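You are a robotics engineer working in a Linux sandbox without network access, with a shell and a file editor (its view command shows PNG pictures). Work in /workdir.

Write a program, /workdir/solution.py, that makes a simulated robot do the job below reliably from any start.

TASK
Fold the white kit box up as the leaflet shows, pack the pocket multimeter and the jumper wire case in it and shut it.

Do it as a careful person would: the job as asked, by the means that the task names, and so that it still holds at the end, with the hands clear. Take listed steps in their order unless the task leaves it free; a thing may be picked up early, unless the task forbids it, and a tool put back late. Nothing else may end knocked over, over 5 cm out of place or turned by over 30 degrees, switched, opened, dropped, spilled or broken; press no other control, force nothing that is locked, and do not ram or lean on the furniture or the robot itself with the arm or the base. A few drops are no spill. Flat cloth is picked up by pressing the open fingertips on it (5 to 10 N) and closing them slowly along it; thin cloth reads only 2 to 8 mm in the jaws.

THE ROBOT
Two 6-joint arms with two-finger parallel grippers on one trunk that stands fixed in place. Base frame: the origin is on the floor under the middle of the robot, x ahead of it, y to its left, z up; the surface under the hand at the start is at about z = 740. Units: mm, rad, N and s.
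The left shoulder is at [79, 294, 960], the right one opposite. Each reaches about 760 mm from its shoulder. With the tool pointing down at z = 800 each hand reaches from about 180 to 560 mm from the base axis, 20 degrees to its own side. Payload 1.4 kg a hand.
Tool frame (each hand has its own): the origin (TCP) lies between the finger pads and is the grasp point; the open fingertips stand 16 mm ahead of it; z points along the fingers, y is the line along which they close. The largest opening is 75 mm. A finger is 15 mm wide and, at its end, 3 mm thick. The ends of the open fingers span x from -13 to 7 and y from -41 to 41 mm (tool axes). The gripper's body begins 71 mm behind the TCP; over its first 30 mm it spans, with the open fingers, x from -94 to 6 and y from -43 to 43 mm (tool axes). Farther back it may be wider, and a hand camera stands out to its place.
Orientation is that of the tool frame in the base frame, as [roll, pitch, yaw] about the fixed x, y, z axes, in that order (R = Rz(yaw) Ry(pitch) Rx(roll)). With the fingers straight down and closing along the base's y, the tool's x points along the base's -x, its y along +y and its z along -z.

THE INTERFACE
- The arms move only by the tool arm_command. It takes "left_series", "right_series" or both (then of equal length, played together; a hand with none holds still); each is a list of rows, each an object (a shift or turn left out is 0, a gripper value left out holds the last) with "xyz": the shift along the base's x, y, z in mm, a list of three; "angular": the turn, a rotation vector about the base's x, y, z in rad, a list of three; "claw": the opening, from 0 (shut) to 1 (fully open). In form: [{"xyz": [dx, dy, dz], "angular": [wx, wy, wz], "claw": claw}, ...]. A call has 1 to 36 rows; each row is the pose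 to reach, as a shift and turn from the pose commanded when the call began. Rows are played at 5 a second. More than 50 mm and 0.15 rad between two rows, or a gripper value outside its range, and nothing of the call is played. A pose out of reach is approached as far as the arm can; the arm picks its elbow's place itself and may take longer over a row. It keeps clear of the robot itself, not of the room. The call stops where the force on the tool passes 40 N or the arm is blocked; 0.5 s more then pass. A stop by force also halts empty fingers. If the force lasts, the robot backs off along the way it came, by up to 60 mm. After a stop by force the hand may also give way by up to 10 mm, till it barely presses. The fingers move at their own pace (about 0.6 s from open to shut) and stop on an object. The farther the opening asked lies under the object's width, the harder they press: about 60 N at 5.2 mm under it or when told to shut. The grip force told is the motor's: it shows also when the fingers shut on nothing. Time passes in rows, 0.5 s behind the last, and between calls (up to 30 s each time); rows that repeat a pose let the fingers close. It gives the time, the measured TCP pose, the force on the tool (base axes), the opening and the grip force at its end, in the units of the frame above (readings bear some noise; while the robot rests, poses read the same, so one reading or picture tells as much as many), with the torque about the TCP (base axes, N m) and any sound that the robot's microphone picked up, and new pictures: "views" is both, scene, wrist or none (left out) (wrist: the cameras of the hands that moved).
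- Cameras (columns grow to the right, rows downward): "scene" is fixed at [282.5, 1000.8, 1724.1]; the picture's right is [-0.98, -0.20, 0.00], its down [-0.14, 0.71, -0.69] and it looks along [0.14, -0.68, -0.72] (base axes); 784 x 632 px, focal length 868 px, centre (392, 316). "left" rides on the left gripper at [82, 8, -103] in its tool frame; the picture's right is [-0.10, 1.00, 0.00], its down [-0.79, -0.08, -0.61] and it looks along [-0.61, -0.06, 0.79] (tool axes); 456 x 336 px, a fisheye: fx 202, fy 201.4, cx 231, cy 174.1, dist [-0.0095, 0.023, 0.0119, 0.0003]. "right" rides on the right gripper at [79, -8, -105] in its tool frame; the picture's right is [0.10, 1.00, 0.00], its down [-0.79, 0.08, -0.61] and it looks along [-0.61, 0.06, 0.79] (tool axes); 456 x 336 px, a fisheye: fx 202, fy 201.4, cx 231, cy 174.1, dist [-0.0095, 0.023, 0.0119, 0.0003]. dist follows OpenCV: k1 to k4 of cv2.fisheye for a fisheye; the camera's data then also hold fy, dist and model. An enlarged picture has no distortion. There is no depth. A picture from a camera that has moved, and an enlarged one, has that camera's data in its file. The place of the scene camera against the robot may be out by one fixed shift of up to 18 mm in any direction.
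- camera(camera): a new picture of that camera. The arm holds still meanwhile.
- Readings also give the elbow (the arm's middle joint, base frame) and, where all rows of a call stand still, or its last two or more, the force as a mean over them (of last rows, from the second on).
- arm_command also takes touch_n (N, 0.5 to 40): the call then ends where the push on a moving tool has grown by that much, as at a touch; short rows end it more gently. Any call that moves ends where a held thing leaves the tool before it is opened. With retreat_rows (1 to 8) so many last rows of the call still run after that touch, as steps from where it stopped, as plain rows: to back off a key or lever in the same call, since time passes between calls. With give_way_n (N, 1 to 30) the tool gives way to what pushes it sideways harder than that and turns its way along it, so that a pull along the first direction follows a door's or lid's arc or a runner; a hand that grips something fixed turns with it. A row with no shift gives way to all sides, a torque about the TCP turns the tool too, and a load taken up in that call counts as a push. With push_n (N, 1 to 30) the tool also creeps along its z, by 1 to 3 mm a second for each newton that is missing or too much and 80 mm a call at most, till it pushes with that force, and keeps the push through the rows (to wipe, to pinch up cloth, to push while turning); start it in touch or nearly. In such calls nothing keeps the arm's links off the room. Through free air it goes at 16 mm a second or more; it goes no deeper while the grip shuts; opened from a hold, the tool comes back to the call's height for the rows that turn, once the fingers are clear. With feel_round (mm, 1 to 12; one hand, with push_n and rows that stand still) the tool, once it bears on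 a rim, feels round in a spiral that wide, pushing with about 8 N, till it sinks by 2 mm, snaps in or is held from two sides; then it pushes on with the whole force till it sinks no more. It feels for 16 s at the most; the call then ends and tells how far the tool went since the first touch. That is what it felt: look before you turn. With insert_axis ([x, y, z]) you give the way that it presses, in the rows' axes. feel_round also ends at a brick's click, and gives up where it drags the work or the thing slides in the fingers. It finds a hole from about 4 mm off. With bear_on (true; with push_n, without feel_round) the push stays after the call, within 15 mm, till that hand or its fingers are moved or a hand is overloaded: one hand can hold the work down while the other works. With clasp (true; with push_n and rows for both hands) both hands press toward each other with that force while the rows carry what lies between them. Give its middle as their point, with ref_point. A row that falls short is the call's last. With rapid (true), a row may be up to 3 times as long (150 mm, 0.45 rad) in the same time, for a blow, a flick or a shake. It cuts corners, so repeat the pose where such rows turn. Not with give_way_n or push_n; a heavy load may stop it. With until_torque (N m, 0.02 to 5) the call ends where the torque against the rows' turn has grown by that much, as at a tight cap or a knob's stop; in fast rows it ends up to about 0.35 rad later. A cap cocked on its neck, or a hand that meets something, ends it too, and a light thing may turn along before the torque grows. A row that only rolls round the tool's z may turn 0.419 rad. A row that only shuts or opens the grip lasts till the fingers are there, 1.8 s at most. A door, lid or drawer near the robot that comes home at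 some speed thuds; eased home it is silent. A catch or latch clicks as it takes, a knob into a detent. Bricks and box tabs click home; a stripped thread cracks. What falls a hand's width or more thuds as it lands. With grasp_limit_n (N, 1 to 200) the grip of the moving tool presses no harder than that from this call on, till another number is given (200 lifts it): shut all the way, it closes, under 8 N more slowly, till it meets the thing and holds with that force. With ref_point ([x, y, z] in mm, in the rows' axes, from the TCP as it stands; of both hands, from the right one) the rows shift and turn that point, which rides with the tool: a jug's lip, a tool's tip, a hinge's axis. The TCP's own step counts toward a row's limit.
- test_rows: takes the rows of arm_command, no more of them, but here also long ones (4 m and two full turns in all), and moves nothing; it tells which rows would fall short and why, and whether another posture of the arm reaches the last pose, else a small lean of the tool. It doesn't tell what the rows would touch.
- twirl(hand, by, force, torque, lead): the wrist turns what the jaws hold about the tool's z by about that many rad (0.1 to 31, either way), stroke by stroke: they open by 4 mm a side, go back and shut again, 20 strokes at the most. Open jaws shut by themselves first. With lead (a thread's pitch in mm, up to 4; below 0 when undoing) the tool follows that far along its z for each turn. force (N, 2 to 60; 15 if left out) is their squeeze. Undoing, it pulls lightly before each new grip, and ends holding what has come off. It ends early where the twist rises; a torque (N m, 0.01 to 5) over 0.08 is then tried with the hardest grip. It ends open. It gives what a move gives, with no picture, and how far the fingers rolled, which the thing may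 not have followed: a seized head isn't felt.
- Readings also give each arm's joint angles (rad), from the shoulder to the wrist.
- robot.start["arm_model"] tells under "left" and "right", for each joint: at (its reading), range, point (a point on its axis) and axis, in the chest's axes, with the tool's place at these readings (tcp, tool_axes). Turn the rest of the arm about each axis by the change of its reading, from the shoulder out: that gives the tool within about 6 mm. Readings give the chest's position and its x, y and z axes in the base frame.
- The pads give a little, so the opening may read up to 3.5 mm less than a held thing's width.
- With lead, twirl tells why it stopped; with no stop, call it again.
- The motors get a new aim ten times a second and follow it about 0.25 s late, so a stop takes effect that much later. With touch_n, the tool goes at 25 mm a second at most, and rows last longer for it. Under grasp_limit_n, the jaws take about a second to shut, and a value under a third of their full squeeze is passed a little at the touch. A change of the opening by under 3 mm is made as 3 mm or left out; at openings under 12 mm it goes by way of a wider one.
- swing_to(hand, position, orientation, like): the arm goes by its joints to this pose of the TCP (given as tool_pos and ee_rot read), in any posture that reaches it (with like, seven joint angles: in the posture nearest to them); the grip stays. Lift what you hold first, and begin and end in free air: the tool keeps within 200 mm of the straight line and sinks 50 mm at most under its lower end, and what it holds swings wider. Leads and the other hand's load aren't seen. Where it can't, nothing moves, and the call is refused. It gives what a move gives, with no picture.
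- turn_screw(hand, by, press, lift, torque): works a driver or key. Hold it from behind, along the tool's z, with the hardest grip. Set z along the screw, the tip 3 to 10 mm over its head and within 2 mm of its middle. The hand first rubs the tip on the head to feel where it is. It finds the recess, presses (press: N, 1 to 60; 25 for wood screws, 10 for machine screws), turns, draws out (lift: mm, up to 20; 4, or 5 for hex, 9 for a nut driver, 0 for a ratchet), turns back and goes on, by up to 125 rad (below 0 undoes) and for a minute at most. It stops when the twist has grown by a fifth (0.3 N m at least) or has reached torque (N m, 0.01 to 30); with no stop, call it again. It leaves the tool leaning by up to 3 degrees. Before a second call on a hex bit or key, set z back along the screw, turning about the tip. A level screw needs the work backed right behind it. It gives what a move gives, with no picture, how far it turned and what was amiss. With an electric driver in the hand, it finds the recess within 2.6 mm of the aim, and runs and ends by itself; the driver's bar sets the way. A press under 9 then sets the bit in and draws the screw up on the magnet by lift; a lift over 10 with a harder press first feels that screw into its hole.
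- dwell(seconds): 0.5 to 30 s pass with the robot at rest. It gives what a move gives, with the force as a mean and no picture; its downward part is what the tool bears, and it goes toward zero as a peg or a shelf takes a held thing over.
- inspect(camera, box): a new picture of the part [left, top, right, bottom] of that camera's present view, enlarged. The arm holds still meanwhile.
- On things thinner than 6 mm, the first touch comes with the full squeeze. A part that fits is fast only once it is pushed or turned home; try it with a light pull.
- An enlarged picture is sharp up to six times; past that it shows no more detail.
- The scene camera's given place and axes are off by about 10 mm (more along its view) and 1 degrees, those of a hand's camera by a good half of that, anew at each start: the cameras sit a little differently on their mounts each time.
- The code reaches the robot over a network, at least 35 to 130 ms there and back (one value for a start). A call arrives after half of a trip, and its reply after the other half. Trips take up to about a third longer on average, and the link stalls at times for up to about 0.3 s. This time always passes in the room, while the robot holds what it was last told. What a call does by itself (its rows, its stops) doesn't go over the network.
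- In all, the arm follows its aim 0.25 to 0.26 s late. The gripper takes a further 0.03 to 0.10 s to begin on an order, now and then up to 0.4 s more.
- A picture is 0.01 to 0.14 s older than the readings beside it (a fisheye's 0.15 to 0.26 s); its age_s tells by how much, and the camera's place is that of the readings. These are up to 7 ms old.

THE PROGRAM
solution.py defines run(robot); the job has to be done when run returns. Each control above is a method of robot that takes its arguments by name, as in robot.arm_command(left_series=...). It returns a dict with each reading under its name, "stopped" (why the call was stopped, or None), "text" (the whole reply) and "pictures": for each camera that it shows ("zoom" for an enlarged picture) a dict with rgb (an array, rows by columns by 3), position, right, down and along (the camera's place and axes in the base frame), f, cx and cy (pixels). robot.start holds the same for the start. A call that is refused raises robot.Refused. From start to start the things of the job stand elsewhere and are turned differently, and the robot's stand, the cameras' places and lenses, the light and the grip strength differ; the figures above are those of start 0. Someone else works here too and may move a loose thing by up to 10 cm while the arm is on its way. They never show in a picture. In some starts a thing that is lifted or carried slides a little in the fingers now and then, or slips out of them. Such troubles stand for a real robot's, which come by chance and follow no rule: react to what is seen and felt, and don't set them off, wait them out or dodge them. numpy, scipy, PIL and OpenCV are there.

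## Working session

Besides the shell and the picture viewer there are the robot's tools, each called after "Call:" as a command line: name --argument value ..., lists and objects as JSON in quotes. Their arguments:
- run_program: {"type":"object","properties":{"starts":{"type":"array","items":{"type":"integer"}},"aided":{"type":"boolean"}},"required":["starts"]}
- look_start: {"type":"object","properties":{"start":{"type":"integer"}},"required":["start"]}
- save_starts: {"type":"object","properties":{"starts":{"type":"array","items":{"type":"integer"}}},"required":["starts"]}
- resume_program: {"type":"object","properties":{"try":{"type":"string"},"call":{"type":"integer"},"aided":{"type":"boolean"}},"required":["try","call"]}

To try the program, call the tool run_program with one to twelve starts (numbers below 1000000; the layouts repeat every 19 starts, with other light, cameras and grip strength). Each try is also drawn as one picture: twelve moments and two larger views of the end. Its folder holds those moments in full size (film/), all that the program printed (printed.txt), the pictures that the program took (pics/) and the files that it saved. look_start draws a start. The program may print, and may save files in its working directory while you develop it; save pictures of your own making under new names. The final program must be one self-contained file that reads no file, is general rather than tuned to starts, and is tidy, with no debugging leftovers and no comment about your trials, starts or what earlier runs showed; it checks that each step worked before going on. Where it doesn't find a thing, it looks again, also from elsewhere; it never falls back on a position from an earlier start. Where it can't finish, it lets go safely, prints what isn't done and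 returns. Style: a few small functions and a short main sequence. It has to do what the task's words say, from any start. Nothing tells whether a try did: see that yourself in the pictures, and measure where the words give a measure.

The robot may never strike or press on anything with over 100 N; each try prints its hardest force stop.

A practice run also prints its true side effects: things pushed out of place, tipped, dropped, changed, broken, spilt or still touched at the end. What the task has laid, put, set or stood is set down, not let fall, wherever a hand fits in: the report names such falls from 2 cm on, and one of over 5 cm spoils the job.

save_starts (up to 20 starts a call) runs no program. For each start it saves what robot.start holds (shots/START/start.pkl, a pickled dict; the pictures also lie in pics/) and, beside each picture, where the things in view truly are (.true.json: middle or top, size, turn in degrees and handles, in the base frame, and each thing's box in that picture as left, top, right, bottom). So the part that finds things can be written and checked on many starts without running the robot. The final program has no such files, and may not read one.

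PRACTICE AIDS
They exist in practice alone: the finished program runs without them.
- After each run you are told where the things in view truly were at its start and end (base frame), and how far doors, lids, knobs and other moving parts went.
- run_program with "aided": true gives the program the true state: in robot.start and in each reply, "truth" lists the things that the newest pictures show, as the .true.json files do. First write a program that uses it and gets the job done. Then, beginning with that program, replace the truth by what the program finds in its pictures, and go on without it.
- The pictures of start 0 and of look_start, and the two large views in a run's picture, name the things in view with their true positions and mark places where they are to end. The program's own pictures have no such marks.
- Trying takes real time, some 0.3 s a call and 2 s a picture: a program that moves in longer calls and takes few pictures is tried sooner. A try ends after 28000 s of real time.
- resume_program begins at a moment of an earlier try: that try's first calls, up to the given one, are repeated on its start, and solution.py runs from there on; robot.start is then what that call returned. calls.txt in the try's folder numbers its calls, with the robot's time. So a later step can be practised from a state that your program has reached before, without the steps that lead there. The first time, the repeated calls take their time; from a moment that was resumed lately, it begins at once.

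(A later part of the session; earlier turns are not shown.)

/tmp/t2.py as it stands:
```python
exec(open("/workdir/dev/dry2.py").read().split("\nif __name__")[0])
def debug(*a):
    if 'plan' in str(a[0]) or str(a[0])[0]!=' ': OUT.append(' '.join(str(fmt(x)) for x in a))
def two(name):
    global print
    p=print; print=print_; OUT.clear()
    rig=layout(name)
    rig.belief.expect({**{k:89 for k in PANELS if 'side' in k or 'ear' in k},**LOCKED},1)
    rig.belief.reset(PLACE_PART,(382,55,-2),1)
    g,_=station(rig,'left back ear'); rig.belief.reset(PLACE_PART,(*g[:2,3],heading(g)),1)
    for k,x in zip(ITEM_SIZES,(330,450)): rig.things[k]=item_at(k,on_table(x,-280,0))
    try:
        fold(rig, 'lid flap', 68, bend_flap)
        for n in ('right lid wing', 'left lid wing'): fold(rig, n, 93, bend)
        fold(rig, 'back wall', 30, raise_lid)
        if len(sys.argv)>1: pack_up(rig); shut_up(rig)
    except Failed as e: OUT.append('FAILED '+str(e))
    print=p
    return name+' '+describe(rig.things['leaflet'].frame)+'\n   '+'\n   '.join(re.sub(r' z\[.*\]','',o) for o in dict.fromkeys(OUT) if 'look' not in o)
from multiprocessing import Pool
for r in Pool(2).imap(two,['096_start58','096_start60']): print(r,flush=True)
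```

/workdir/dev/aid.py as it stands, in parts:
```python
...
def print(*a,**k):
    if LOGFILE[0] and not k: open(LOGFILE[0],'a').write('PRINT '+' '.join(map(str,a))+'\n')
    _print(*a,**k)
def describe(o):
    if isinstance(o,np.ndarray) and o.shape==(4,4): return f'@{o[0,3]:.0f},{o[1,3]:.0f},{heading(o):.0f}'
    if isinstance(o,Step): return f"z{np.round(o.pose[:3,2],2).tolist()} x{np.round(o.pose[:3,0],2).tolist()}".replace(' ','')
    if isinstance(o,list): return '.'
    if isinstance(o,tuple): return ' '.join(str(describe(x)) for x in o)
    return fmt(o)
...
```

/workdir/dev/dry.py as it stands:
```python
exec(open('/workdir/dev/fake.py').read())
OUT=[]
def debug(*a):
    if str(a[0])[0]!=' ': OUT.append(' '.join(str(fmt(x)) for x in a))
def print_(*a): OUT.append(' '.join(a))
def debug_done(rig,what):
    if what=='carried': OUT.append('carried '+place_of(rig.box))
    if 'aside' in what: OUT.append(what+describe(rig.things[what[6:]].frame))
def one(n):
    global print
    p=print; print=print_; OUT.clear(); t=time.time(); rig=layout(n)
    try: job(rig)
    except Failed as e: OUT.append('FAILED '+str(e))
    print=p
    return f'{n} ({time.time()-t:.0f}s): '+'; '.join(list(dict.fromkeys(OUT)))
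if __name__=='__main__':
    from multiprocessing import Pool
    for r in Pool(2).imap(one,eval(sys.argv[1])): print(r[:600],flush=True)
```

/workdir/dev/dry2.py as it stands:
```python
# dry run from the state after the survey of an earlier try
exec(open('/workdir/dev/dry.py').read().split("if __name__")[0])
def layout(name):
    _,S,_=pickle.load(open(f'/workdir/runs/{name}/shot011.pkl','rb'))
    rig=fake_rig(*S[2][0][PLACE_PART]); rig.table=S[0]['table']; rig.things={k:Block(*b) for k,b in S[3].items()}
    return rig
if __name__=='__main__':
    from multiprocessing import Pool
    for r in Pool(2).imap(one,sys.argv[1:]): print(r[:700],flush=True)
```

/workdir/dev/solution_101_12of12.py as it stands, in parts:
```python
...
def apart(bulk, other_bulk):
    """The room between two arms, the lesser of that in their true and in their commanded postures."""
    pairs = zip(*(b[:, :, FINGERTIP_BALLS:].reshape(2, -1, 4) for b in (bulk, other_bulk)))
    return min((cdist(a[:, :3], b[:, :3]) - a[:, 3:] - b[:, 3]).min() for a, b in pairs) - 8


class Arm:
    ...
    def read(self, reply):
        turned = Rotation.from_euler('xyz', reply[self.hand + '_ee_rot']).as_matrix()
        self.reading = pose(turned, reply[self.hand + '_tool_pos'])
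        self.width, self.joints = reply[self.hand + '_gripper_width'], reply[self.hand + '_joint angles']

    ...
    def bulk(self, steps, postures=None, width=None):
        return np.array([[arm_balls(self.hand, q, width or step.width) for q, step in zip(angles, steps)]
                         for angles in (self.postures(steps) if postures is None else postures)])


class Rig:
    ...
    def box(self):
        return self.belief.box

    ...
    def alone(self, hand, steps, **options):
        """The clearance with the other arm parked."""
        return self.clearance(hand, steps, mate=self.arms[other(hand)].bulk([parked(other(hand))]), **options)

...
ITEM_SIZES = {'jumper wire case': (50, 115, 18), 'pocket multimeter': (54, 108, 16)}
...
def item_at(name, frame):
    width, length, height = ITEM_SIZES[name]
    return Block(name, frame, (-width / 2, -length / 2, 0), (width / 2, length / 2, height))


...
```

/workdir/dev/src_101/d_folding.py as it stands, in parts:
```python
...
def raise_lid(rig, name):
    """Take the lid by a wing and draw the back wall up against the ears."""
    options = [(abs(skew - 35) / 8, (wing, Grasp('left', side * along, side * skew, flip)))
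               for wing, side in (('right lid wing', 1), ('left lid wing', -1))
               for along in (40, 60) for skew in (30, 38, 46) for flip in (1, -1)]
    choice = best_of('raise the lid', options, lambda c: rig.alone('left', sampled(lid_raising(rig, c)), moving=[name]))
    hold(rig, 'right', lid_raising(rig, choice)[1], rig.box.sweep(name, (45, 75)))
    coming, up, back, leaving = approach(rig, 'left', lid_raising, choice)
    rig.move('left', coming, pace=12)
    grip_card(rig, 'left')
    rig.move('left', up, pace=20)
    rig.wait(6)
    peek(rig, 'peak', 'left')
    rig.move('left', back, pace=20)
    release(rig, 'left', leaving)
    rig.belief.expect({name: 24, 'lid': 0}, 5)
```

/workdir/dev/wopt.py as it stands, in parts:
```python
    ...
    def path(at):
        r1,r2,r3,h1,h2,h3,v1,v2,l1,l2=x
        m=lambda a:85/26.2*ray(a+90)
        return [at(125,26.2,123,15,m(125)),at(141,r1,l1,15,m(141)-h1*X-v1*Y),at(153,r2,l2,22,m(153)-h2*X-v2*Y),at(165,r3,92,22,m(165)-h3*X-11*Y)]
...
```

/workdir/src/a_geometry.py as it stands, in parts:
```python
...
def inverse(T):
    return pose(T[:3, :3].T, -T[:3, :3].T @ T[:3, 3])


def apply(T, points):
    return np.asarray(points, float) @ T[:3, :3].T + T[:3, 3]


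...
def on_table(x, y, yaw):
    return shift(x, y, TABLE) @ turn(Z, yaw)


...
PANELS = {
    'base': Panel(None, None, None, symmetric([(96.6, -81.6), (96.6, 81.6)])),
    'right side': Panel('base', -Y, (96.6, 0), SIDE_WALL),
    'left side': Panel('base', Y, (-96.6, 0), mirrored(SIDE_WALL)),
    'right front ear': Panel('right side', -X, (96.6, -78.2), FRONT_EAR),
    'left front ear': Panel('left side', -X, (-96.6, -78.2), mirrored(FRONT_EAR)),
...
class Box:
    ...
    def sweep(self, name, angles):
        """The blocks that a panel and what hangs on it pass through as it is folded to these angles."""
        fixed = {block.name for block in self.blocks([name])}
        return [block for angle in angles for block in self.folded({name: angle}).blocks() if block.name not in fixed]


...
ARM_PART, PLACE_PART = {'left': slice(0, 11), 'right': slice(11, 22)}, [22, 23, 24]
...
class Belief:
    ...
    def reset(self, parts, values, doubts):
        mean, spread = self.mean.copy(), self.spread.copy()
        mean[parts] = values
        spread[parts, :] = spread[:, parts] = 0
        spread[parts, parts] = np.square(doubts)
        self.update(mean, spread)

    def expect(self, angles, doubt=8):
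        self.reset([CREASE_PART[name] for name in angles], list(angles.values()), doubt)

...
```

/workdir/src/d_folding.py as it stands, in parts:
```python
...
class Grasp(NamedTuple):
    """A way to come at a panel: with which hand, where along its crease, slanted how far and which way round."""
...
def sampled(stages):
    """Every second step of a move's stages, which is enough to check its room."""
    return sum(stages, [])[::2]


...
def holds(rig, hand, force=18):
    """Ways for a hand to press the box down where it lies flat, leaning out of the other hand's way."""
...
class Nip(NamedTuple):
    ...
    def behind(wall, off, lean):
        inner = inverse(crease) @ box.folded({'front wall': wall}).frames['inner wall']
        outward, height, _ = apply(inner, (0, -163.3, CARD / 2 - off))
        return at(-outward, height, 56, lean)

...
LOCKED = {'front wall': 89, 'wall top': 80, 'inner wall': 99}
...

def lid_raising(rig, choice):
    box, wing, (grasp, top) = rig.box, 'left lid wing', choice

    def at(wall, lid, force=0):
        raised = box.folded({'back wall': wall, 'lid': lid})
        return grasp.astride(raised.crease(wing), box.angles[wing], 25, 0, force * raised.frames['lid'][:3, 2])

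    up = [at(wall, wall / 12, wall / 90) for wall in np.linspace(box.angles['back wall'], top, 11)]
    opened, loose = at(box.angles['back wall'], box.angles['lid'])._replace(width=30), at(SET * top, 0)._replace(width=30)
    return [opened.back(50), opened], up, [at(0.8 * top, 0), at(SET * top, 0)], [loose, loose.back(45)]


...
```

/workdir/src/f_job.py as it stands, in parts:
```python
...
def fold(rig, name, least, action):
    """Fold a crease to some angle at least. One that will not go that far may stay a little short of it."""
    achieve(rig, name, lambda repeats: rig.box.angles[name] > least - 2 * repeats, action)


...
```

```bash
cd /workdir && cat > /tmp/t3.py <<'E'
exec(open("/workdir/dev/dry2.py").read().split("\nif __name__")[0])
rig=layout('096_start58')
rig.belief.expect({**{k:89 for k in PANELS if 'side' in k or 'ear' in k},**LOCKED,'back wall':12,'lid flap':76,'left lid wing':102,'right lid wing':102},1)
rig.belief.reset(PLACE_PART,(382,55,-2),1)
for k,x in zip(ITEM_SIZES,(330,450)): rig.things[k]=item_at(k,on_table(x,-280,0))
H=holds(rig,'right'); sweep=rig.box.sweep('back wall',(45,90))
ok=[(c,s) for c,s in H if rig.alone('right',[s],also=sweep)>3]; print(len(H),len(ok))
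for along,skew in ((95,62),(95,66),(110,66),(70,62)):
  for top in (88,84,80,74,64):
    S=lid_raising(rig,(Grasp('left',-along,-skew,1),top)); mate=rig.arms['left'].bulk(S[1])
    b=max(((apart(rig.arms['right'].bulk([s]),mate),k) for k,(c,s) in enumerate(ok)))
    s=ok[b[1]][1]
    print(along,skew,top,round(rig.alone('left',sampled(S),moving=['back wall'])),round(b[0]),np.round(apply(inverse(rig.box.frame)@s.pose,s.at)),describe(s))
E
OMP_NUM_THREADS=1 python /tmp/t3.py
```

```text
810 123
95 62 88 11 -28 [-45.  -0.   3.] z[0.37,0.6,-0.71]x[0.48,-0.78,-0.41]
95 62 84 11 -20 [45. -0.  3.] z[-0.33,0.62,-0.71]x[-0.53,-0.74,-0.41]
95 62 80 11 -2 [45. -0.  3.] z[-0.33,0.62,-0.71]x[-0.53,-0.74,-0.41]
95 62 74 11 18 [45. -0.  3.] z[-0.33,0.62,-0.71]x[-0.53,-0.74,-0.41]
95 62 64 11 64 [45. -0.  3.] z[-0.33,0.62,-0.71]x[-0.53,-0.74,-0.41]
95 66 88 -1 -28 [45. -0.  3.] z[-0.33,0.62,-0.71]x[-0.53,-0.74,-0.41]
95 66 84 -1 -8 [45. -0.  3.] z[-0.33,0.62,-0.71]x[-0.53,-0.74,-0.41]
95 66 80 -1 5 [ 45. -25.   3.] z[0.02,0.57,-0.82]x[-0.84,-0.44,-0.33]
95 66 74 -1 29 [45. -0.  3.] z[-0.33,0.62,-0.71]x[-0.53,-0.74,-0.41]
95 66 64 -1 77 [45. -0.  3.] z[-0.33,0.62,-0.71]x[-0.53,-0.74,-0.41]
110 66 88 8 -22 [ 45. -25.   3.] z[0.02,0.57,-0.82]x[-0.84,-0.44,-0.33]
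110 66 84 8 -11 [45. -0.  3.] z[-0.33,0.62,-0.71]x[-0.53,-0.74,-0.41]
110 66 80 8 6 [45. -0.  3.] z[-0.33,0.62,-0.71]x[-0.53,-0.74,-0.41]
110 66 74 8 27 [45. -0.  3.] z[-0.33,0.62,-0.71]x[-0.53,-0.74,-0.41]
110 66 64 8 69 [45. -0.  3.] z[-0.33,0.62,-0.71]x[-0.53,-0.74,-0.41]
70 62 88 -2 -33 [45. -0.  3.] z[-0.33,0.62,-0.71]x[-0.53,-0.74,-0.41]
70 62 84 -2 -14 [45. -0.  3.] z[-0.33,0.62,-0.71]x[-0.53,-0.74,-0.41]
70 62 80 -2 -3 [ 45. -25.   3.] z[0.02,0.57,-0.82]x[-0.84,-0.44,-0.33]
70 62 74 -2 25 [45. -0.  3.] z[-0.33,0.62,-0.71]x[-0.53,-0.74,-0.41]
70 62 64 -2 78 [45. -0.  3.] z[-0.33,0.62,-0.71]x[-0.53,-0.74,-0.41]
```

```bash
cd /workdir && python - <<'E'
import sys; sys.path.insert(0,'dev'); from ed import *
old=open('dev/src_101/d_folding.py').read()
cut(D,"def lid_raising",None,old[old.index("def lid_raising"):])
sub(D,'"""Take the lid by a wing and draw the back wall up against the ears."""','"""Take the lid by a wing and draw it up again, so far that it rests high enough to be pushed from behind."""')
sub(J,"fold(rig, 'back wall', 30, raise_lid)","fold(rig, 'back wall', 18, raise_lid)")
E
sed -i "s/'back wall', 30/'back wall', 18/" /tmp/t2.py; OMP_NUM_THREADS=1 python /tmp/t2.py all | cut -c1-120; python dev/build.py dev 'go(robot,stop="raise_lid")'
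```

```text
096_start58 @561,109,11
    plan raise the lid flap lid flap left 0 0 -1 24 6 25.0 strain
    plan hold the box 22.7 stand
    plan bend the flap left 0 15 -1 25.0 strain
    plan raise the right lid wing right lid wing left 80 0 -1 24 6 12.4 leaflet
    plan bend the right lid wing left 65 0 -1 25.0 strain
    plan raise the left lid wing left lid wing left -80 0 1 24 6 4.8 stand
    plan bend the left lid wing left -65 0 -1 21.7 joints
    plan raise the lid right lid wing left 40 46 1 23.9 joints
    plan carry the pocket multimeter @419,60,2 1 15 0 0 19.2 right side
    plan carry the jumper wire case @335,58,2 1 0 0 0 12.8 pocket multimeter
    plan shut the lid 30 90 0 -90 25 22.7 jumper wire case
096_start60 @690,226,-3
    plan raise the lid flap lid flap left 0 0 -1 24 6 25.0 strain
    plan hold the box 22.8 stand
    plan bend the flap left 0 15 -1 25.0 strain
    plan raise the right lid wing right lid wing left 65 0 -1 24 6 25.0 strain
    plan bend the right lid wing left 65 0 -1 22.8 joints
    plan move the box . left side left 0 0 1 25.0 strain
   carried 402,55,-8.0
    plan raise the left lid wing left lid wing left -65 0 -1 24 6 25.0 strain
    plan hold the box 18.8 strain
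    plan bend the left lid wing left -65 0 -1 25.0 strain
   carried 382,55,-2.0
    plan raise the lid left lid wing left -60 -38 1 21.9 joints
    plan hold the box 12.1 right side
    plan carry the pocket multimeter @424,58,-2 1 15 0 0 19.2 right side
    plan carry the jumper wire case @340,60,-2 1 0 0 0 12.8 pocket multimeter
    plan shut the lid 30 90 0 -90 25 22.7 jumper wire case
2271 lines
```

Call:
resume_program --try "096_start58" --call 409 --aided true

```text
start 58: the program ran to its end; ended at 1469 s after 306 calls; force stops 0; side effects: kit box is still touched; picture: runs/102_start58/film.png
truly, at the start (base frame, mm): white kit box middle [266.0, 37.0, 741.0], turned -2.0 degrees; pocket multimeter middle [323.0, -246.0, 751.0], turned -104.0 degrees; white kit box inside top [266.0, 39.0, 743.0], turned -2.0 degrees; jumper wire case middle [484.0, -216.0, 749.0], turned -145.0 degrees; white kit box back wall middle [270.0, 143.0, 741.0], turned to -0.0 degrees (shut 90.0, open 0.0); white kit box front wall middle [262.0, -68.0, 741.0], turned to -0.0 degrees (shut 90.0, open 0.0); white kit box right side middle [386.0, 33.0, 741.0], turned to 0.0 degrees (shut 90.0, open 0.0); white kit box left side middle [146.0, 42.0, 741.0], turned to 0.0 degrees (shut 90.0, open 0.0); white kit box wall top middle [261.0, -95.0, 741.0], turned to -0.0 degrees (shut 90.0, open 0.0); white kit box right back ear middle [390.0, 137.0, 741.0], turned to 0.0 degrees (shut 90.0, open 0.0); white kit box inner wall middle [260.0, -121.0, 741.0], turned to 0.0 degrees (shut 90.0, open 0.0); white kit box right front ear middle [381.0, -75.0, 741.0], turned to -0.0 degrees (shut 90.0, open 0.0); white kit box left back ear middle [150.0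, 147.0, 741.0], turned to 0.0 degrees (shut 90.0, open 0.0); white kit box left front ear middle [142.0, -65.0, 741.0], turned to -0.0 degrees (shut 90.0, open 0.0); white kit box lid middle [274.0, 242.0, 741.0], turned to 0.0 degrees (shut 90.0, open 0.0); white kit box right lid wing middle [384.0, 241.0, 741.0], turned to 0.0 degrees (shut 90.0, open 0.0)
truly, at the end (base frame, mm): white kit box middle [382.0, 55.0, 741.0], turned -2.0 degrees; pocket multimeter middle [323.0, -246.0, 751.0], turned -104.0 degrees; white kit box inside top [382.0, 56.0, 743.0], turned -2.0 degrees; jumper wire case middle [442.0, -300.0, 749.0], turned -44.0 degrees; white kit box left side middle [285.0, 58.0, 765.0], turned to 90.5 degrees (shut 90.0, open 0.0); white kit box left back ear middle [314.0, 136.0, 765.0], turned to 87.6 degrees (shut 90.0, open 0.0); white kit box back wall middle [385.0, 160.0, 745.0], turned to 8.4 degrees (shut 90.0, open 0.0); white kit box inner wall middle [379.0, -20.0, 767.0], turned to 98.9 degrees (shut 90.0, open 0.0); white kit box front wall middle [379.0, -27.0, 765.0], turned to 89.5 degrees (shut 90.0, open 0.0); white kit box wall top middle [379.0, -24.0, 789.0], turned to 80.1 degrees (shut 90.0, open 0.0); white kit box right back ear middle [454.0, 132.0, 765.0], turned to 87.6 degrees (shut 90.0, open 0.0); white kit box right side middle [478.0, 52.0, 765.0], turned to 89.8 degrees (shut 90.0, open 0.0); white kit box lid middle [388.0, 259.0, 758.0], turned to -0.8 degrees (shut 90.0, open 0.0); white kit box left lid wing middle [300.0, 262.0, 776.0], turned to 102.8 degrees (shut 90.0, open 0.0); white kit box right lid wing middle [476.0, 257.0, 776.0], turned to 102.2 degrees (shut 90.0, open 0.0); white kit box lid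 flap middle [391.0, 337.0, 787.0], turned to 75.4 degrees (shut 90.0, open 0.0)
truly, parts that move: white kit box back wall turns from 90 (shut) to 0 (open) degrees: -0 at the start, -0.9 to 88.4 on the way, 8.4 at the end; white kit box front wall turns from 90 (shut) to 0 (open) degrees: -0 at the start, -1.5 to 90.7 on the way, 89.5 at the end; white kit box right side turns from 90 (shut) to 0 (open) degrees: 0 at the start, 0 to 147.7 on the way, 89.8 at the end; white kit box left side turns from 90 (shut) to 0 (open) degrees: 0 at the start, 0 to 153.8 on the way, 90.5 at the end; white kit box wall top turns from 90 (shut) to 0 (open) degrees: -0 at the start, -0.7 to 81.8 on the way, 80.1 at the end; white kit box right back ear turns from 90 (shut) to 0 (open) degrees: 0 at the start, -27.3 to 149.5 on the way, 87.6 at the end; white kit box inner wall turns from 90 (shut) to 0 (open) degrees: 0 at the start, 0 to 135.2 on the way, 98.9 at the end; white kit box right front ear turns from 90 (shut) to 0 (open) degrees: -0 at the start, -26.9 to 148.6 on the way, 89.6 at the end
[969.3] #42 bend_flap lid flap 197/200s2 198/200s1 > wt=77 bw=7 l=-5 lfp=76 375,57,1.7 | d-2,2,0.3 wt=81 bw=3 l=-2 lfp=129
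[1114.8] #45 bend right lid wing 194/194s2 194/194s0 > bw=11 l=-1 rlw=104 374,58,2.9 | d-2,2,-0.1 wt=81 rlw=172
[1149.7] #47 carried 166/168s1 168/169s1 > lbe=89 383,55,-1.3 | d-2,4,0.1 wt=81
STOP 1254.8  ['; short by 2.0 mm and 0.122 rad)'] 12/26 q [ 15  -7 143  38  95   4] dq [ 0 -1  0  0  1  7] gap 3 F [0 0 1]
STOP 1260.4  ['; short by 1.0 mm and 0.105 rad)'] 21/35 q [ 15  -7 143  38  95   4] dq [-1  0  0  0  0  5] gap 2 F [ 0 -1  0]
STOP 1266.2  ['; short by 1.0 mm and 0.087 rad)'] 22/36 q [ 15  -7 143  38  95   4] dq [0 0 0 0 0 4] gap 2 F [ 0 -1  0]
STOP 1271.2  ['; short by 3.0 mm and 0.157 rad)'] 22/36 q [ 15  -7 143  38  95   4] dq [-1  0  0  0  0  8] gap 2 F [0 0 1]
Trying again, as the left hand is held up.
[1281.3] #49 bend left lid wing 139/140s2 137/138s1 > bw=7 llw=20 381,55,-1.4 | d-1,2,0.2 wt=80 bw=4
[1415.0] #52 bend left lid wing 133/134s1 133/134s0 > llw=102 383,53,-1.9 | d-1,2,0.3 wt=80
[1468.4] #54 raise_lid back wall 174/175s3 174/175s1 > bw=11 383,52,-2.1 | d-2,3,0.3 wt=80 rlw=102
```

```bash
cd /workdir; cut -c1-190 runs/102_start58/log.txt | sed -E 's/ e\[[^]]*\]\[[^]]*\]//' | head -90
```

```text
 plan raise the lid flap lid flap left 0 0 -1 24 6 25.0 strain
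 look 40 178/181s1 375,57,2.7 rs=90 ls=92 rfe=90 lfe=88 rbe=87 lbe=87 fw=88 wt=78 iw=100 | d-2,1,-0.2 wt=82
 [849.9]  closed l [ -7.4 316.3 -5.1][ -7.4 263.8 -1.8] w52.6 F[ 1 6 26] t[0 0 0 0 0 0] 
 [859.5] rocked l [ -7.1 311.9 11.3][ -7.1 263.9 -2. ] w49.8 F[ 0 8 23] t[0 0 0 0 0 0] | d-2,1,-0.3 wt=81 lfp=26
 [871.6]  closed l [ -7.6 316.3 -5.1][ -7.8 263.8 -1.9] w52.6 F[-1 5 25] t[0 0 0 0 0 0] 
 [883.2] rocked l [ -7.3 308.1 15.3][ -7.4 265.7 -2. ] w45.8 F[-1 7 23] t[0 0 0 0 0 0] | d-2,1,-0.3 wt=81 lfp=43
 [897.6]  closed l [ -7.3 320.5 -5. ][ -7.5 261.2 -1.7] w59.4 F[ 0 5 23] t[0 0 0 0 0 0] 
 [909.2] rocked l [ -7.2 307.7 12.8][ -7.1 277.1 -1.3] w33.7 F[ 0 10 18] t[0 0 0 0 0 0] | d-2,1,-0.3 wt=81 lfp=50
 plan bend the flap left 0 15 -1 25.0 strain
 look 41 178/178s1 375,57,2.7 rs=90 ls=92 rfe=90 lfe=88 rbe=87 lbe=87 fw=88 wt=77 iw=100 lfp=24 | d-1,1,-0.3 wt=81
 [927.8]  pinched l [ -7.1 281.7 24.2][ -7.1 279.7 24.4] w2.0 F[-1 3 0] t 
 [934.6] upright l [ -6.6 65.4 220.3][ -6.6 63.5 220. ] w2.0 F[-4 2 -8] t | d-1,2,-0.6 wt=81 bw=88 l=7 lfp=4
 [956.4] peak l [ -3.2 269.1 20.1][ -3.2 267.6 18.8] w2.0 F[-2 1 1] t[ 0 0 -1 -3 -1 -1] | d-1,2,-0.8 wt=81 bw=1 lfp=129
 plan look z[0.0,-0.0,-1.0]x[-0.05,1.0,-0.0] 25.0 strain
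[969.3] #42 bend_flap lid flap 197/200s2 198/200s1 > wt=77 bw=7 l=-5 lfp=76 375,57,1.7 | d-2,2,0.3 wt=81 bw=3 l=-2 lfp=129
 plan raise the right lid wing right lid wing left 80 0 -1 24 6 12.9 leaflet
 look 43 169/191s2 375,58,1.8 rs=90 ls=91 rfe=90 lfe=88 rbe=86 lbe=86 fw=92 wt=76 iw=100 bw=6 l=-4 lfp=78 | d-1,1,0.2 wt=81
 [985.9]  closed l [125. 206.6 -8.8][ 69. 206.4 -4.5] w56.1 F[ 6 -1 25] t[0 0 0 0 0 0] 
 [995.5] rocked l [ 68.2 209. -5.5][ 68.2 209. -5.5] w0.0 F[-1 -1 26] t[0 0 0 0 0 0] | d-1,1,0.2 wt=81 bw=0 l=-0
 [1009.1]  closed l [123.9 207.8 -8.8][ 71.2 207.5 -4.5] w52.9 F[ 5 0 24] t[0 0 0 0 0 0] 
 [1019.2] rocked l [117.9 207.2 7.3][ 70.4 207.1 -5. ] w49.1 F[ 4 0 23] t[0 0 0 0 0 0] | d-1,1,0.2 wt=81 bw=0 l=-0 rlw=26
 [1032.8]  closed l [121.3 207.1 -8.4][ 73.2 206.6 -4.5] w48.3 F[ 8 -1 25] t[0 0 0 1 0 0] 
 [1044.4] rocked l [116.7 207. 9.4][ 84.5 206.8 -4.6] w35.1 F[ 3 0 18] t[0 0 0 1 0 0] | d-1,1,0.2 wt=81 bw=0 l=-0 rlw=37
 [1058.4]  closed l [122. 206.7 -8.3][ 70.1 206.4 -4.2] w52.1 F[ 5 1 24] t[0 0 0 0 0 0] 
 [1070.0] rocked l [115.1 206.7 9.4][ 83.8 206.5 -4.3] w34.2 F[ 4 0 19] t[0 0 0 0 0 0] | d-1,0,0.2 wt=81 bw=0 l=-0 rlw=46
 plan bend the right lid wing left 80 0 -1 18.0 leaflet
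 look 44 170/188s1 374,57,1.9 rs=91 ls=91 rfe=90 lfe=88 rbe=86 lbe=86 fw=92 wt=76 iw=100 bw=4 l=-3 rlw=19 lfp=77 | d-1,1,0.2 wt=81 rlw=22
 [1091.6]  pinched l [ 91.6 208.9 27.1][ 89.5 208.9 27.3] w2.1 F[ 3 0 -1] t 
 [1095.8] in l [ 76.4 209.9 20.7][ 63.5 209.8 12.4] w15.3 F[4 0 0] t | d-1,2,0.8 wt=81 rlw=123
 lead [-27.7  -5.7  76.8] -0.6
 [1108.6] peak l [ 64.1 211.3 0.6][ 42.4 211.3 0.5] w21.7 F[ 2 0 13] t | d-2,2,1.0 wt=81 bw=0 l=-0 rlw=172
 plan look z[0.0,-0.0,-1.0]x[-0.03,1.0,-0.0] 25.0 strain
[1114.8] #45 bend right lid wing 194/194s2 194/194s0 > bw=11 l=-1 rlw=104 374,58,2.9 | d-2,2,-0.1 wt=81 rlw=172
 plan move the box . right side left 0 0 -1 25.0 strain
 look 46 177/194s1 376,58,2.6 rs=91 ls=92 rfe=90 lfe=88 rbe=86 lbe=90 fw=90 wt=77 iw=100 bw=11 l=-1 rlw=104 lfp=77 | d-3,2,0.1 wt=81
 plan look z[-0.0,-0.0,-1.0]x[0.03,1.0,-0.0] 21.1 joints
[1149.7] #47 carried 166/168s1 168/169s1 > lbe=89 383,55,-1.3 | d-2,4,0.1 wt=81
 plan raise the left lid wing left lid wing left -80 0 1 24 6 12.7 stand
 plan hold the box z[0.02,0.71,-0.71]x[-1.0,0.02,-0.0] 25.0 strain
 look 48 159/187s2 382,58,-1.2 rs=91 ls=91 rfe=90 lfe=88 rbe=87 lbe=89 fw=91 wt=77 iw=100 bw=11 l=-1 rlw=104 lfp=77 | d-1,1,-0.0 wt=81
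 [1185.2]  closed l [-80.1 207.9 -0.9][-129.5 208.4 -3.4] w49.4 F[-7 0 20] t[ 0 -1 0 0 0 0] 
 [1195.0] rocked l [-80.4 207.6 -1.2][-125.5 208. 12.2] w47.0 F[-6 -1 20] t[ 0 -1 0 0 0 0] | d-1,0,-0.0 wt=81 bw=0 llw=25
 [1208.0]  closed l [-79.9 206.5 -0.8][-128.9 207. -3.5] w49.1 F[-6 0 19] t[ 0 -1 0 0 0 0] 
 [1220.4] rocked l [-92.5 206.6 -0.3][-124.3 206.8 14.7] w35.1 F[-3 0 18] t[ 0 -1 0 0 0 0] | d-1,0,-0.0 wt=81 bw=0 llw=37
 [1233.4]  closed l [-79.4 206.7 -0.9][-127.7 207.2 -3.5] w48.4 F[-6 2 20] t[0 0 0 1 0 0] 
 [1245.8] rocked l [-91.5 207.2 -0.6][-122.8 207.5 14.1] w34.6 F[-3 -1 17] t[0 0 0 1 0 0] | d-1,-0,-0.1 wt=81 bw=0 llw=46
 plan bend the left lid wing left -65 0 -1 25.0 strain
STOP 1254.8  ['; short by 2.0 mm and 0.122 rad)'] 12/26 q [ 15  -7 143  38  95   4] dq [ 0 -1  0  0  1  7] gap 3 F [0 0 1]
STOP 1260.4  ['; short by 1.0 mm and 0.105 rad)'] 21/35 q [ 15  -7 143  38  95   4] dq [-1  0  0  0  0  5] gap 2 F [ 0 -1  0]
STOP 1266.2  ['; short by 1.0 mm and 0.087 rad)'] 22/36 q [ 15  -7 143  38  95   4] dq [0 0 0 0 0 4] gap 2 F [ 0 -1  0]
STOP 1271.2  ['; short by 3.0 mm and 0.157 rad)'] 22/36 q [ 15  -7 143  38  95   4] dq [-1  0  0  0  0  8] gap 2 F [0 0 1]
PRINT Trying again, as the left hand is held up.
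 plan look z[-0.0,-0.0,-1.0]x[0.02,1.0,-0.0] 25.0 strain
[1281.3] #49 bend left lid wing 139/140s2 137/138s1 > bw=7 llw=20 381,55,-1.4 | d-1,2,0.2 wt=80 bw=4
 plan raise the left lid wing left lid wing left -80 0 1 24 6 11.5 stand
 plan hold the box z[0.02,0.71,-0.71]x[-1.0,0.02,-0.0] 24.1 stand
 look 50 149/176s2 382,57,-1.1 rs=90 ls=91 rfe=90 lfe=88 rbe=87 lbe=89 fw=92 wt=77 iw=100 bw=5 l=-2 rlw=104 llw=18 lfp=77 | d-2,-0,-0.1 wt=80 llw=22
 [1301.4]  closed l [-79. 206.6 -0.5][-126.6 207.2 -3.1] w47.7 F[-6 1 19] t[0 0 0 0 0 0] 
 [1312.3] rocked l [-91.3 207.5 -0.4][-123. 207.8 9.8] w33.3 F[-6 0 18] t[0 0 0 0 0 0] | d-2,-0,-0.1 wt=80 bw=0 llw=46
 [1324.6]  closed l [-79.6 206.8 -0.4][-126.5 207.1 -3.1] w47.0 F[-7 0 21] t[0 0 0 0 0 0] 
 [1337.0] rocked l [-91.4 206.6 -0.4][-121.5 207. 13.1] w33.0 F[-3 0 20] t[0 0 0 0 0 0] | d-1,-0,-0.0 wt=80 bw=0 llw=53
 [1349.9]  closed l [-78. 206.3 -0.3][-124.9 206.5 -3. ] w47.0 F[-5 1 17] t[0 0 0 0 0 0] 
 [1363.1] rocked l [-90.9 206.1 -0.3][-119. 206.5 12.6] w30.9 F[-3 2 18] t[0 0 0 0 0 0] | d-1,-0,-0.0 wt=80 bw=0 llw=59
 plan bend the left lid wing left -65 0 -1 25.0 strain
 look 51 93/94s1 382,55,-1.3 rs=90 ls=91 rfe=90 lfe=88 rbe=87 lbe=89 fw=92 wt=77 iw=100 bw=3 l=-1 rlw=103 llw=30 lfp=77 | d-1,1,0.0 wt=80
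 [1388.4]  pinched l [-93.8 210.4 28.8][-91.3 210.3 29.1] w2.5 F[-2 0 -1] t 
 [1392.6] in l [-77.6 211. 22.9][-64.4 211. 14.4] w15.7 F[-4 0 3] t | d-1,1,-0.2 wt=80 llw=122
 lead [-24.2  -4.4 -62.5] -0.6
 [1405.0] peak l [-67.8 212.6 2.7][-45.5 212.7 2.5] w22.3 F[ 0 -1 11] t | d-1,1,-0.3 wt=80 bw=0 llw=172
 plan look z[-0.0,-0.0,-1.0]x[0.02,1.0,-0.0] 25.0 strain
[1415.0] #52 bend left lid wing 133/134s1 133/134s0 > llw=102 383,53,-1.9 | d-1,2,0.3 wt=80
 plan raise the lid right lid wing left 40 38 1 25.0 strain
 plan hold the box z[0.01,0.42,-0.91]x[0.8,-0.55,-0.24] 21.7 left side
 look 53 118/118s1 383,53,-1.8 rs=91 ls=91 rfe=90 lfe=88 rbe=86 lbe=89 fw=92 wt=77 iw=100 bw=7 l=-1 rlw=104 llw=103 lfp=76 | d-2,2,0.2 wt=80
 [1456.3] peak l [ 83.6 109.1 151. ][ 85.5 108.7 151.2] w2.0 F[-2 2 0] t | d-1,2,-0.0 wt=80 bw=61 l=5
 plan look z[-0.01,-0.26,-0.97]x[0.03,0.97,-0.26] 25.0 strain
[1468.4] #54 raise_lid back wall 174/175s3 174/175s1 > bw=11 383,52,-2.1 | d-2,3,0.3 wt=80 rlw=102
```

View /workdir/runs/102_start58/film.png

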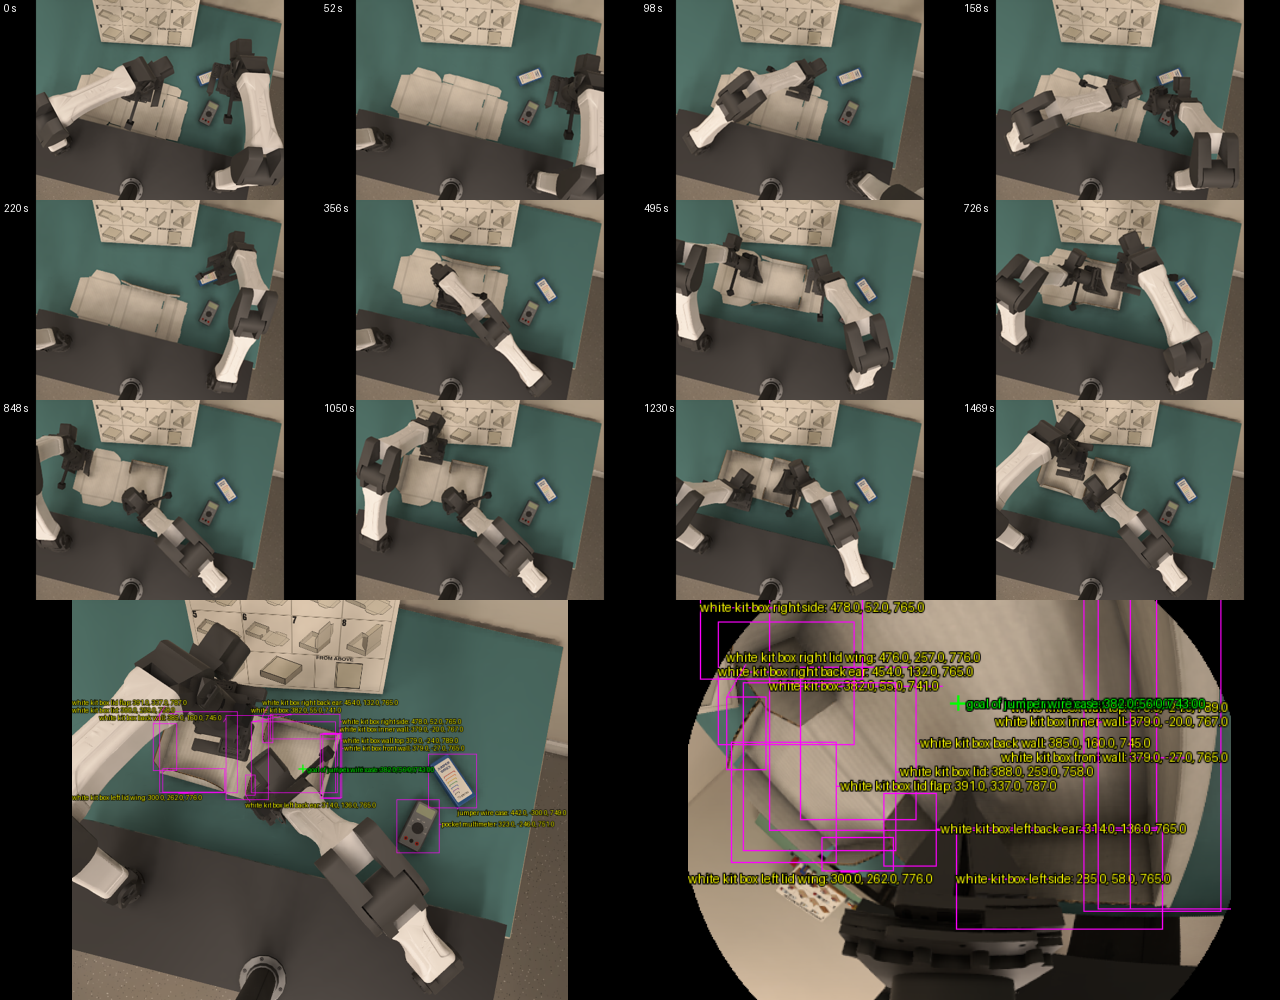

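```bash
cd /workdir; ls; wc -l src/*.py; cat src/f_job.py
```

```text
__pycache__
all_scene.png
at.sh
data.pkl
dev
fk.py
geo.py
go.sh
last.sh
lg.sh
lk.sh
m.png
m2.png
mont.py
pics
rect.png
rect.py
rectall.py
runs
shots
solution.py
src
start0
   332 src/a_geometry.py
   296 src/b_motion.py
   473 src/c_vision.py
   615 src/d_folding.py
   234 src/e_packing.py
   165 src/f_job.py
  2115 total


# ---------------------------------------------------------------- the job

BEST_PLACE = np.array([382, 55, -2])  # where both arms reach all round the box
NEAREST = 212  # nearer to the robot, its stand is in the hands' way
TRIES = 6


def station(rig, name):
    """The best place for the box to work on a panel, and how much better it is than the present one.

    The base has to lie on the table, and so has the panel, and nothing may come near the leaflet."""
    box, name = Box(pose(), rig.box.angles), 'wall top' if name == 'front wall' else name
    rim, borne = edge_points(box, slice(None, None, 8)), [(x, y, 0) for x in (-85, 85) for y in (-70, 70)]
    if name in EDGES:
        borne.append(apply(box.crease(name), (EDGES[name].depth + 18, 0, EDGES[name].alongs[1])))

    def cost(place):
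        frame = on_table(*place)
        points = apply(frame, borne)
        lacks = (-on_top(rig.table, points).min(), NEAREST - points[:, 0].min(),
                 22 - gap([rig.things['leaflet']], apply(frame, rim)))
        return np.linalg.norm((place - BEST_PLACE) * (1, 0.7, 3)) + 4 * np.maximum(lacks, 0).sum()

    best = min(BEST_PLACE + np.mgrid[-40:61:5, -30:31:15, -14:11:2].reshape(3, -1).T, key=cost)
    return on_table(*best), cost(rig.belief.mean[PLACE_PART]) - cost(best)


def route(rig, goal):
    """The box at places along a way to the goal that keeps clear of the leaflet."""
    start, shares = rig.box.frame, np.linspace(0, 1, 9)
    routes = [(bow / 5 + abs(power - 1), [
        Box(pose(blend(start, goal, s ** power)[:3, :3], blend(start, goal, s)[:3, 3] - bow * np.sin(np.pi * s) * X),
            rig.box.angles) for s in shares]) for bow in (0, 25, 50) for power in (1, 0.5, 2)]
    return max(routes, key=lambda r: min(gap([rig.things['leaflet']], edge_points(box)) - r[0] for box in r[1][1:]))[1]


def carrying(rig, choice):
    way, wall, grasp = choice
    held = [grasp.astride(box.crease(wall), box.angles[wall], 27, 0) for box in [rig.box] + way[1:]]
    opened, loose = (step._replace(width=30) for step in (held[0], held[-1]))
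    return [opened.back(50), opened], held[1:], [loose, loose.back(50)]


def carry(rig, walls, way):
    """Take the box by a standing wall and slide it along the way."""
    def room(choice):
        (_, wall, grasp), (coming, _, leaving) = choice, carrying(rig, choice)
        return min(rig.alone(grasp.hand, part, box=box, moving=[wall]) for part, box in ((coming, way[0]), (leaving, way[-1])))

    options = [(cost, (way, wall, grasp)) for wall in walls for cost, grasp in grasps(HANDS, (-35, 0, 35), (0, 15, 25, 35))]
    choice = best_of('move the box', options, room)
    hand = choice[-1].hand
    rig.park(other(hand))
    coming, held, leaving = approach(rig, hand, carrying, choice)
    rig.move(hand, coming, pace=15)
    grip_card(rig, hand)
    rig.move(hand, held, pace=15, rest=1)
    release(rig, hand, leaving)
    rig.belief.reset(PLACE_PART, (*way[-1].frame[:2, 3], heading(way[-1].frame)), (5, 5, 2))
    overview(rig)


def bring_near(rig, panel):
    """Once a wall stands to take it by, slide the box to where it is best worked on. Items in its way go aside."""
    walls = [name for name in ('right side', 'left side') if rig.box.angles[name] > 70]
    goal, gain = station(rig, panel)
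    if walls and gain > 16:
        way = route(rig, goal)
        for name in ITEM_SIZES:
            sole = apply(rig.things[name].frame, ITEM_SOLE) + 2 * Z
            if not packed(rig, name) and min(gap(box.blocks(), sole) - margin for box, margin in zip(way[1:], [8] * 7 + [25])) < 0:
                set_aside(rig, name, way)
                debug_done(rig, 'aside ' + name)
        carry(rig, walls, way)
        debug_done(rig, 'carried')


def packed(rig, name):
    """Whether an item lies in its half of the box, clear of where the lid's flap and wings come down."""
    sole = apply(inverse(rig.box.frame) @ rig.things[name].frame, ITEM_SOLE)
    return (np.abs(sole - SLOTS[name])[:, :2] < (44, 72)).all()


def withdraw(rig):
    """Lower a held item, open the jaws and take both hands off the work."""
    for hand, arm in rig.arms.items():
        if arm.step.width == 0 and arm.width > 40:
            rig.play(hand, [Step(arm.pose, 0).lifted(TABLE + 22 - arm.pose[2, 3])], pace=8, rest=2)
        if arm.pose[2, 3] < TABLE + 90:
            loose = Step(arm.pose, min(max(arm.width + 14, arm.step.width), WIDEST))
            rig.play(hand, [loose], rest=2)
            rig.play(hand, [loose.back(35), loose.back(35).lifted(40)], pace=15)


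def achieve(rig, name, done, action):
    """Do a step, and look at what has come of it, until it is done. done is told how often it has been repeated."""
    for attempt in range(TRIES):
        if done(max(attempt - 1, 0)):
            return
        try:
            bring_near(rig, name)
            action(rig, name)
        except (Failed, rig.robot.Refused) as trouble:
            print(f'Trying again, as {trouble}.')
            withdraw(rig)
        picture = overview(rig, ['back wall'] * (name in ('lid', 'lid flap')) + [name] * (name in PANELS))
        for item in ITEM_SIZES:
            if item in rig.astray or gone(rig, item, picture):
                seek(rig, item)
        debug_done(rig, action.__name__ + ' ' + name)
    if not done(TRIES - 1):
        raise Failed(f'the {name} is not in its place')


def fold(rig, name, least, action):
    """Fold a crease to some angle at least. One that will not go that far may stay a little short of it."""
    achieve(rig, name, lambda repeats: rig.box.angles[name] > least - 2 * repeats, action)


def fold_up(rig):
    first, second = ('right side', 'left side')[::1 if rig.box.frame[0, 3] < 400 else -1]
    for name in (first, second, first):  # the box is slid along by the first, which may open it a little
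        fold(rig, name, 83, bend)
    for name in ('right front ear', 'left front ear'):
        fold(rig, name, 83, fold_ear)
    fold(rig, 'front wall', 35, raise_front)
    achieve(rig, 'front wall', lambda _: rig.box.angles['front wall'] > 84, lock_front)  # unlocked, it springs back
    rig.belief.expect(LOCKED, 3)
    for name in ('left back ear', 'right back ear'):
        fold(rig, name, 83, fold_ear)
    fold(rig, 'lid flap', 68, bend_flap)
    for name in ('right lid wing', 'left lid wing'):
        fold(rig, name, 93, bend)
    fold(rig, 'back wall', 18, raise_lid)


def pack_up(rig):
    for name in SLOTS:
        achieve(rig, name, lambda _: packed(rig, name), pack)


def shut_up(rig):
    achieve(rig, 'lid', lambda _: rig.box.angles['back wall'] + rig.box.angles['lid'] > 176, shut_lid)


STAGES = (('finding the things', survey), ('folding the box up', fold_up), ('packing it', pack_up), ('shutting it', shut_up))


def run(robot):
    rig = Rig(robot)
    for number, (_, stage) in enumerate(STAGES):
        try:
            stage(rig)
        except (Failed, robot.Refused) as trouble:
            print(f'Stopped, as {trouble}. Not done:', ', '.join(name for name, _ in STAGES[number:]))
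            with contextlib.suppress(Failed, robot.Refused):
                withdraw(rig)
            break
    else:
        print('The box is folded up, packed and shut.')
    for hand in HANDS:
        with contextlib.suppress(Failed, robot.Refused):
            rig.park(hand)
```

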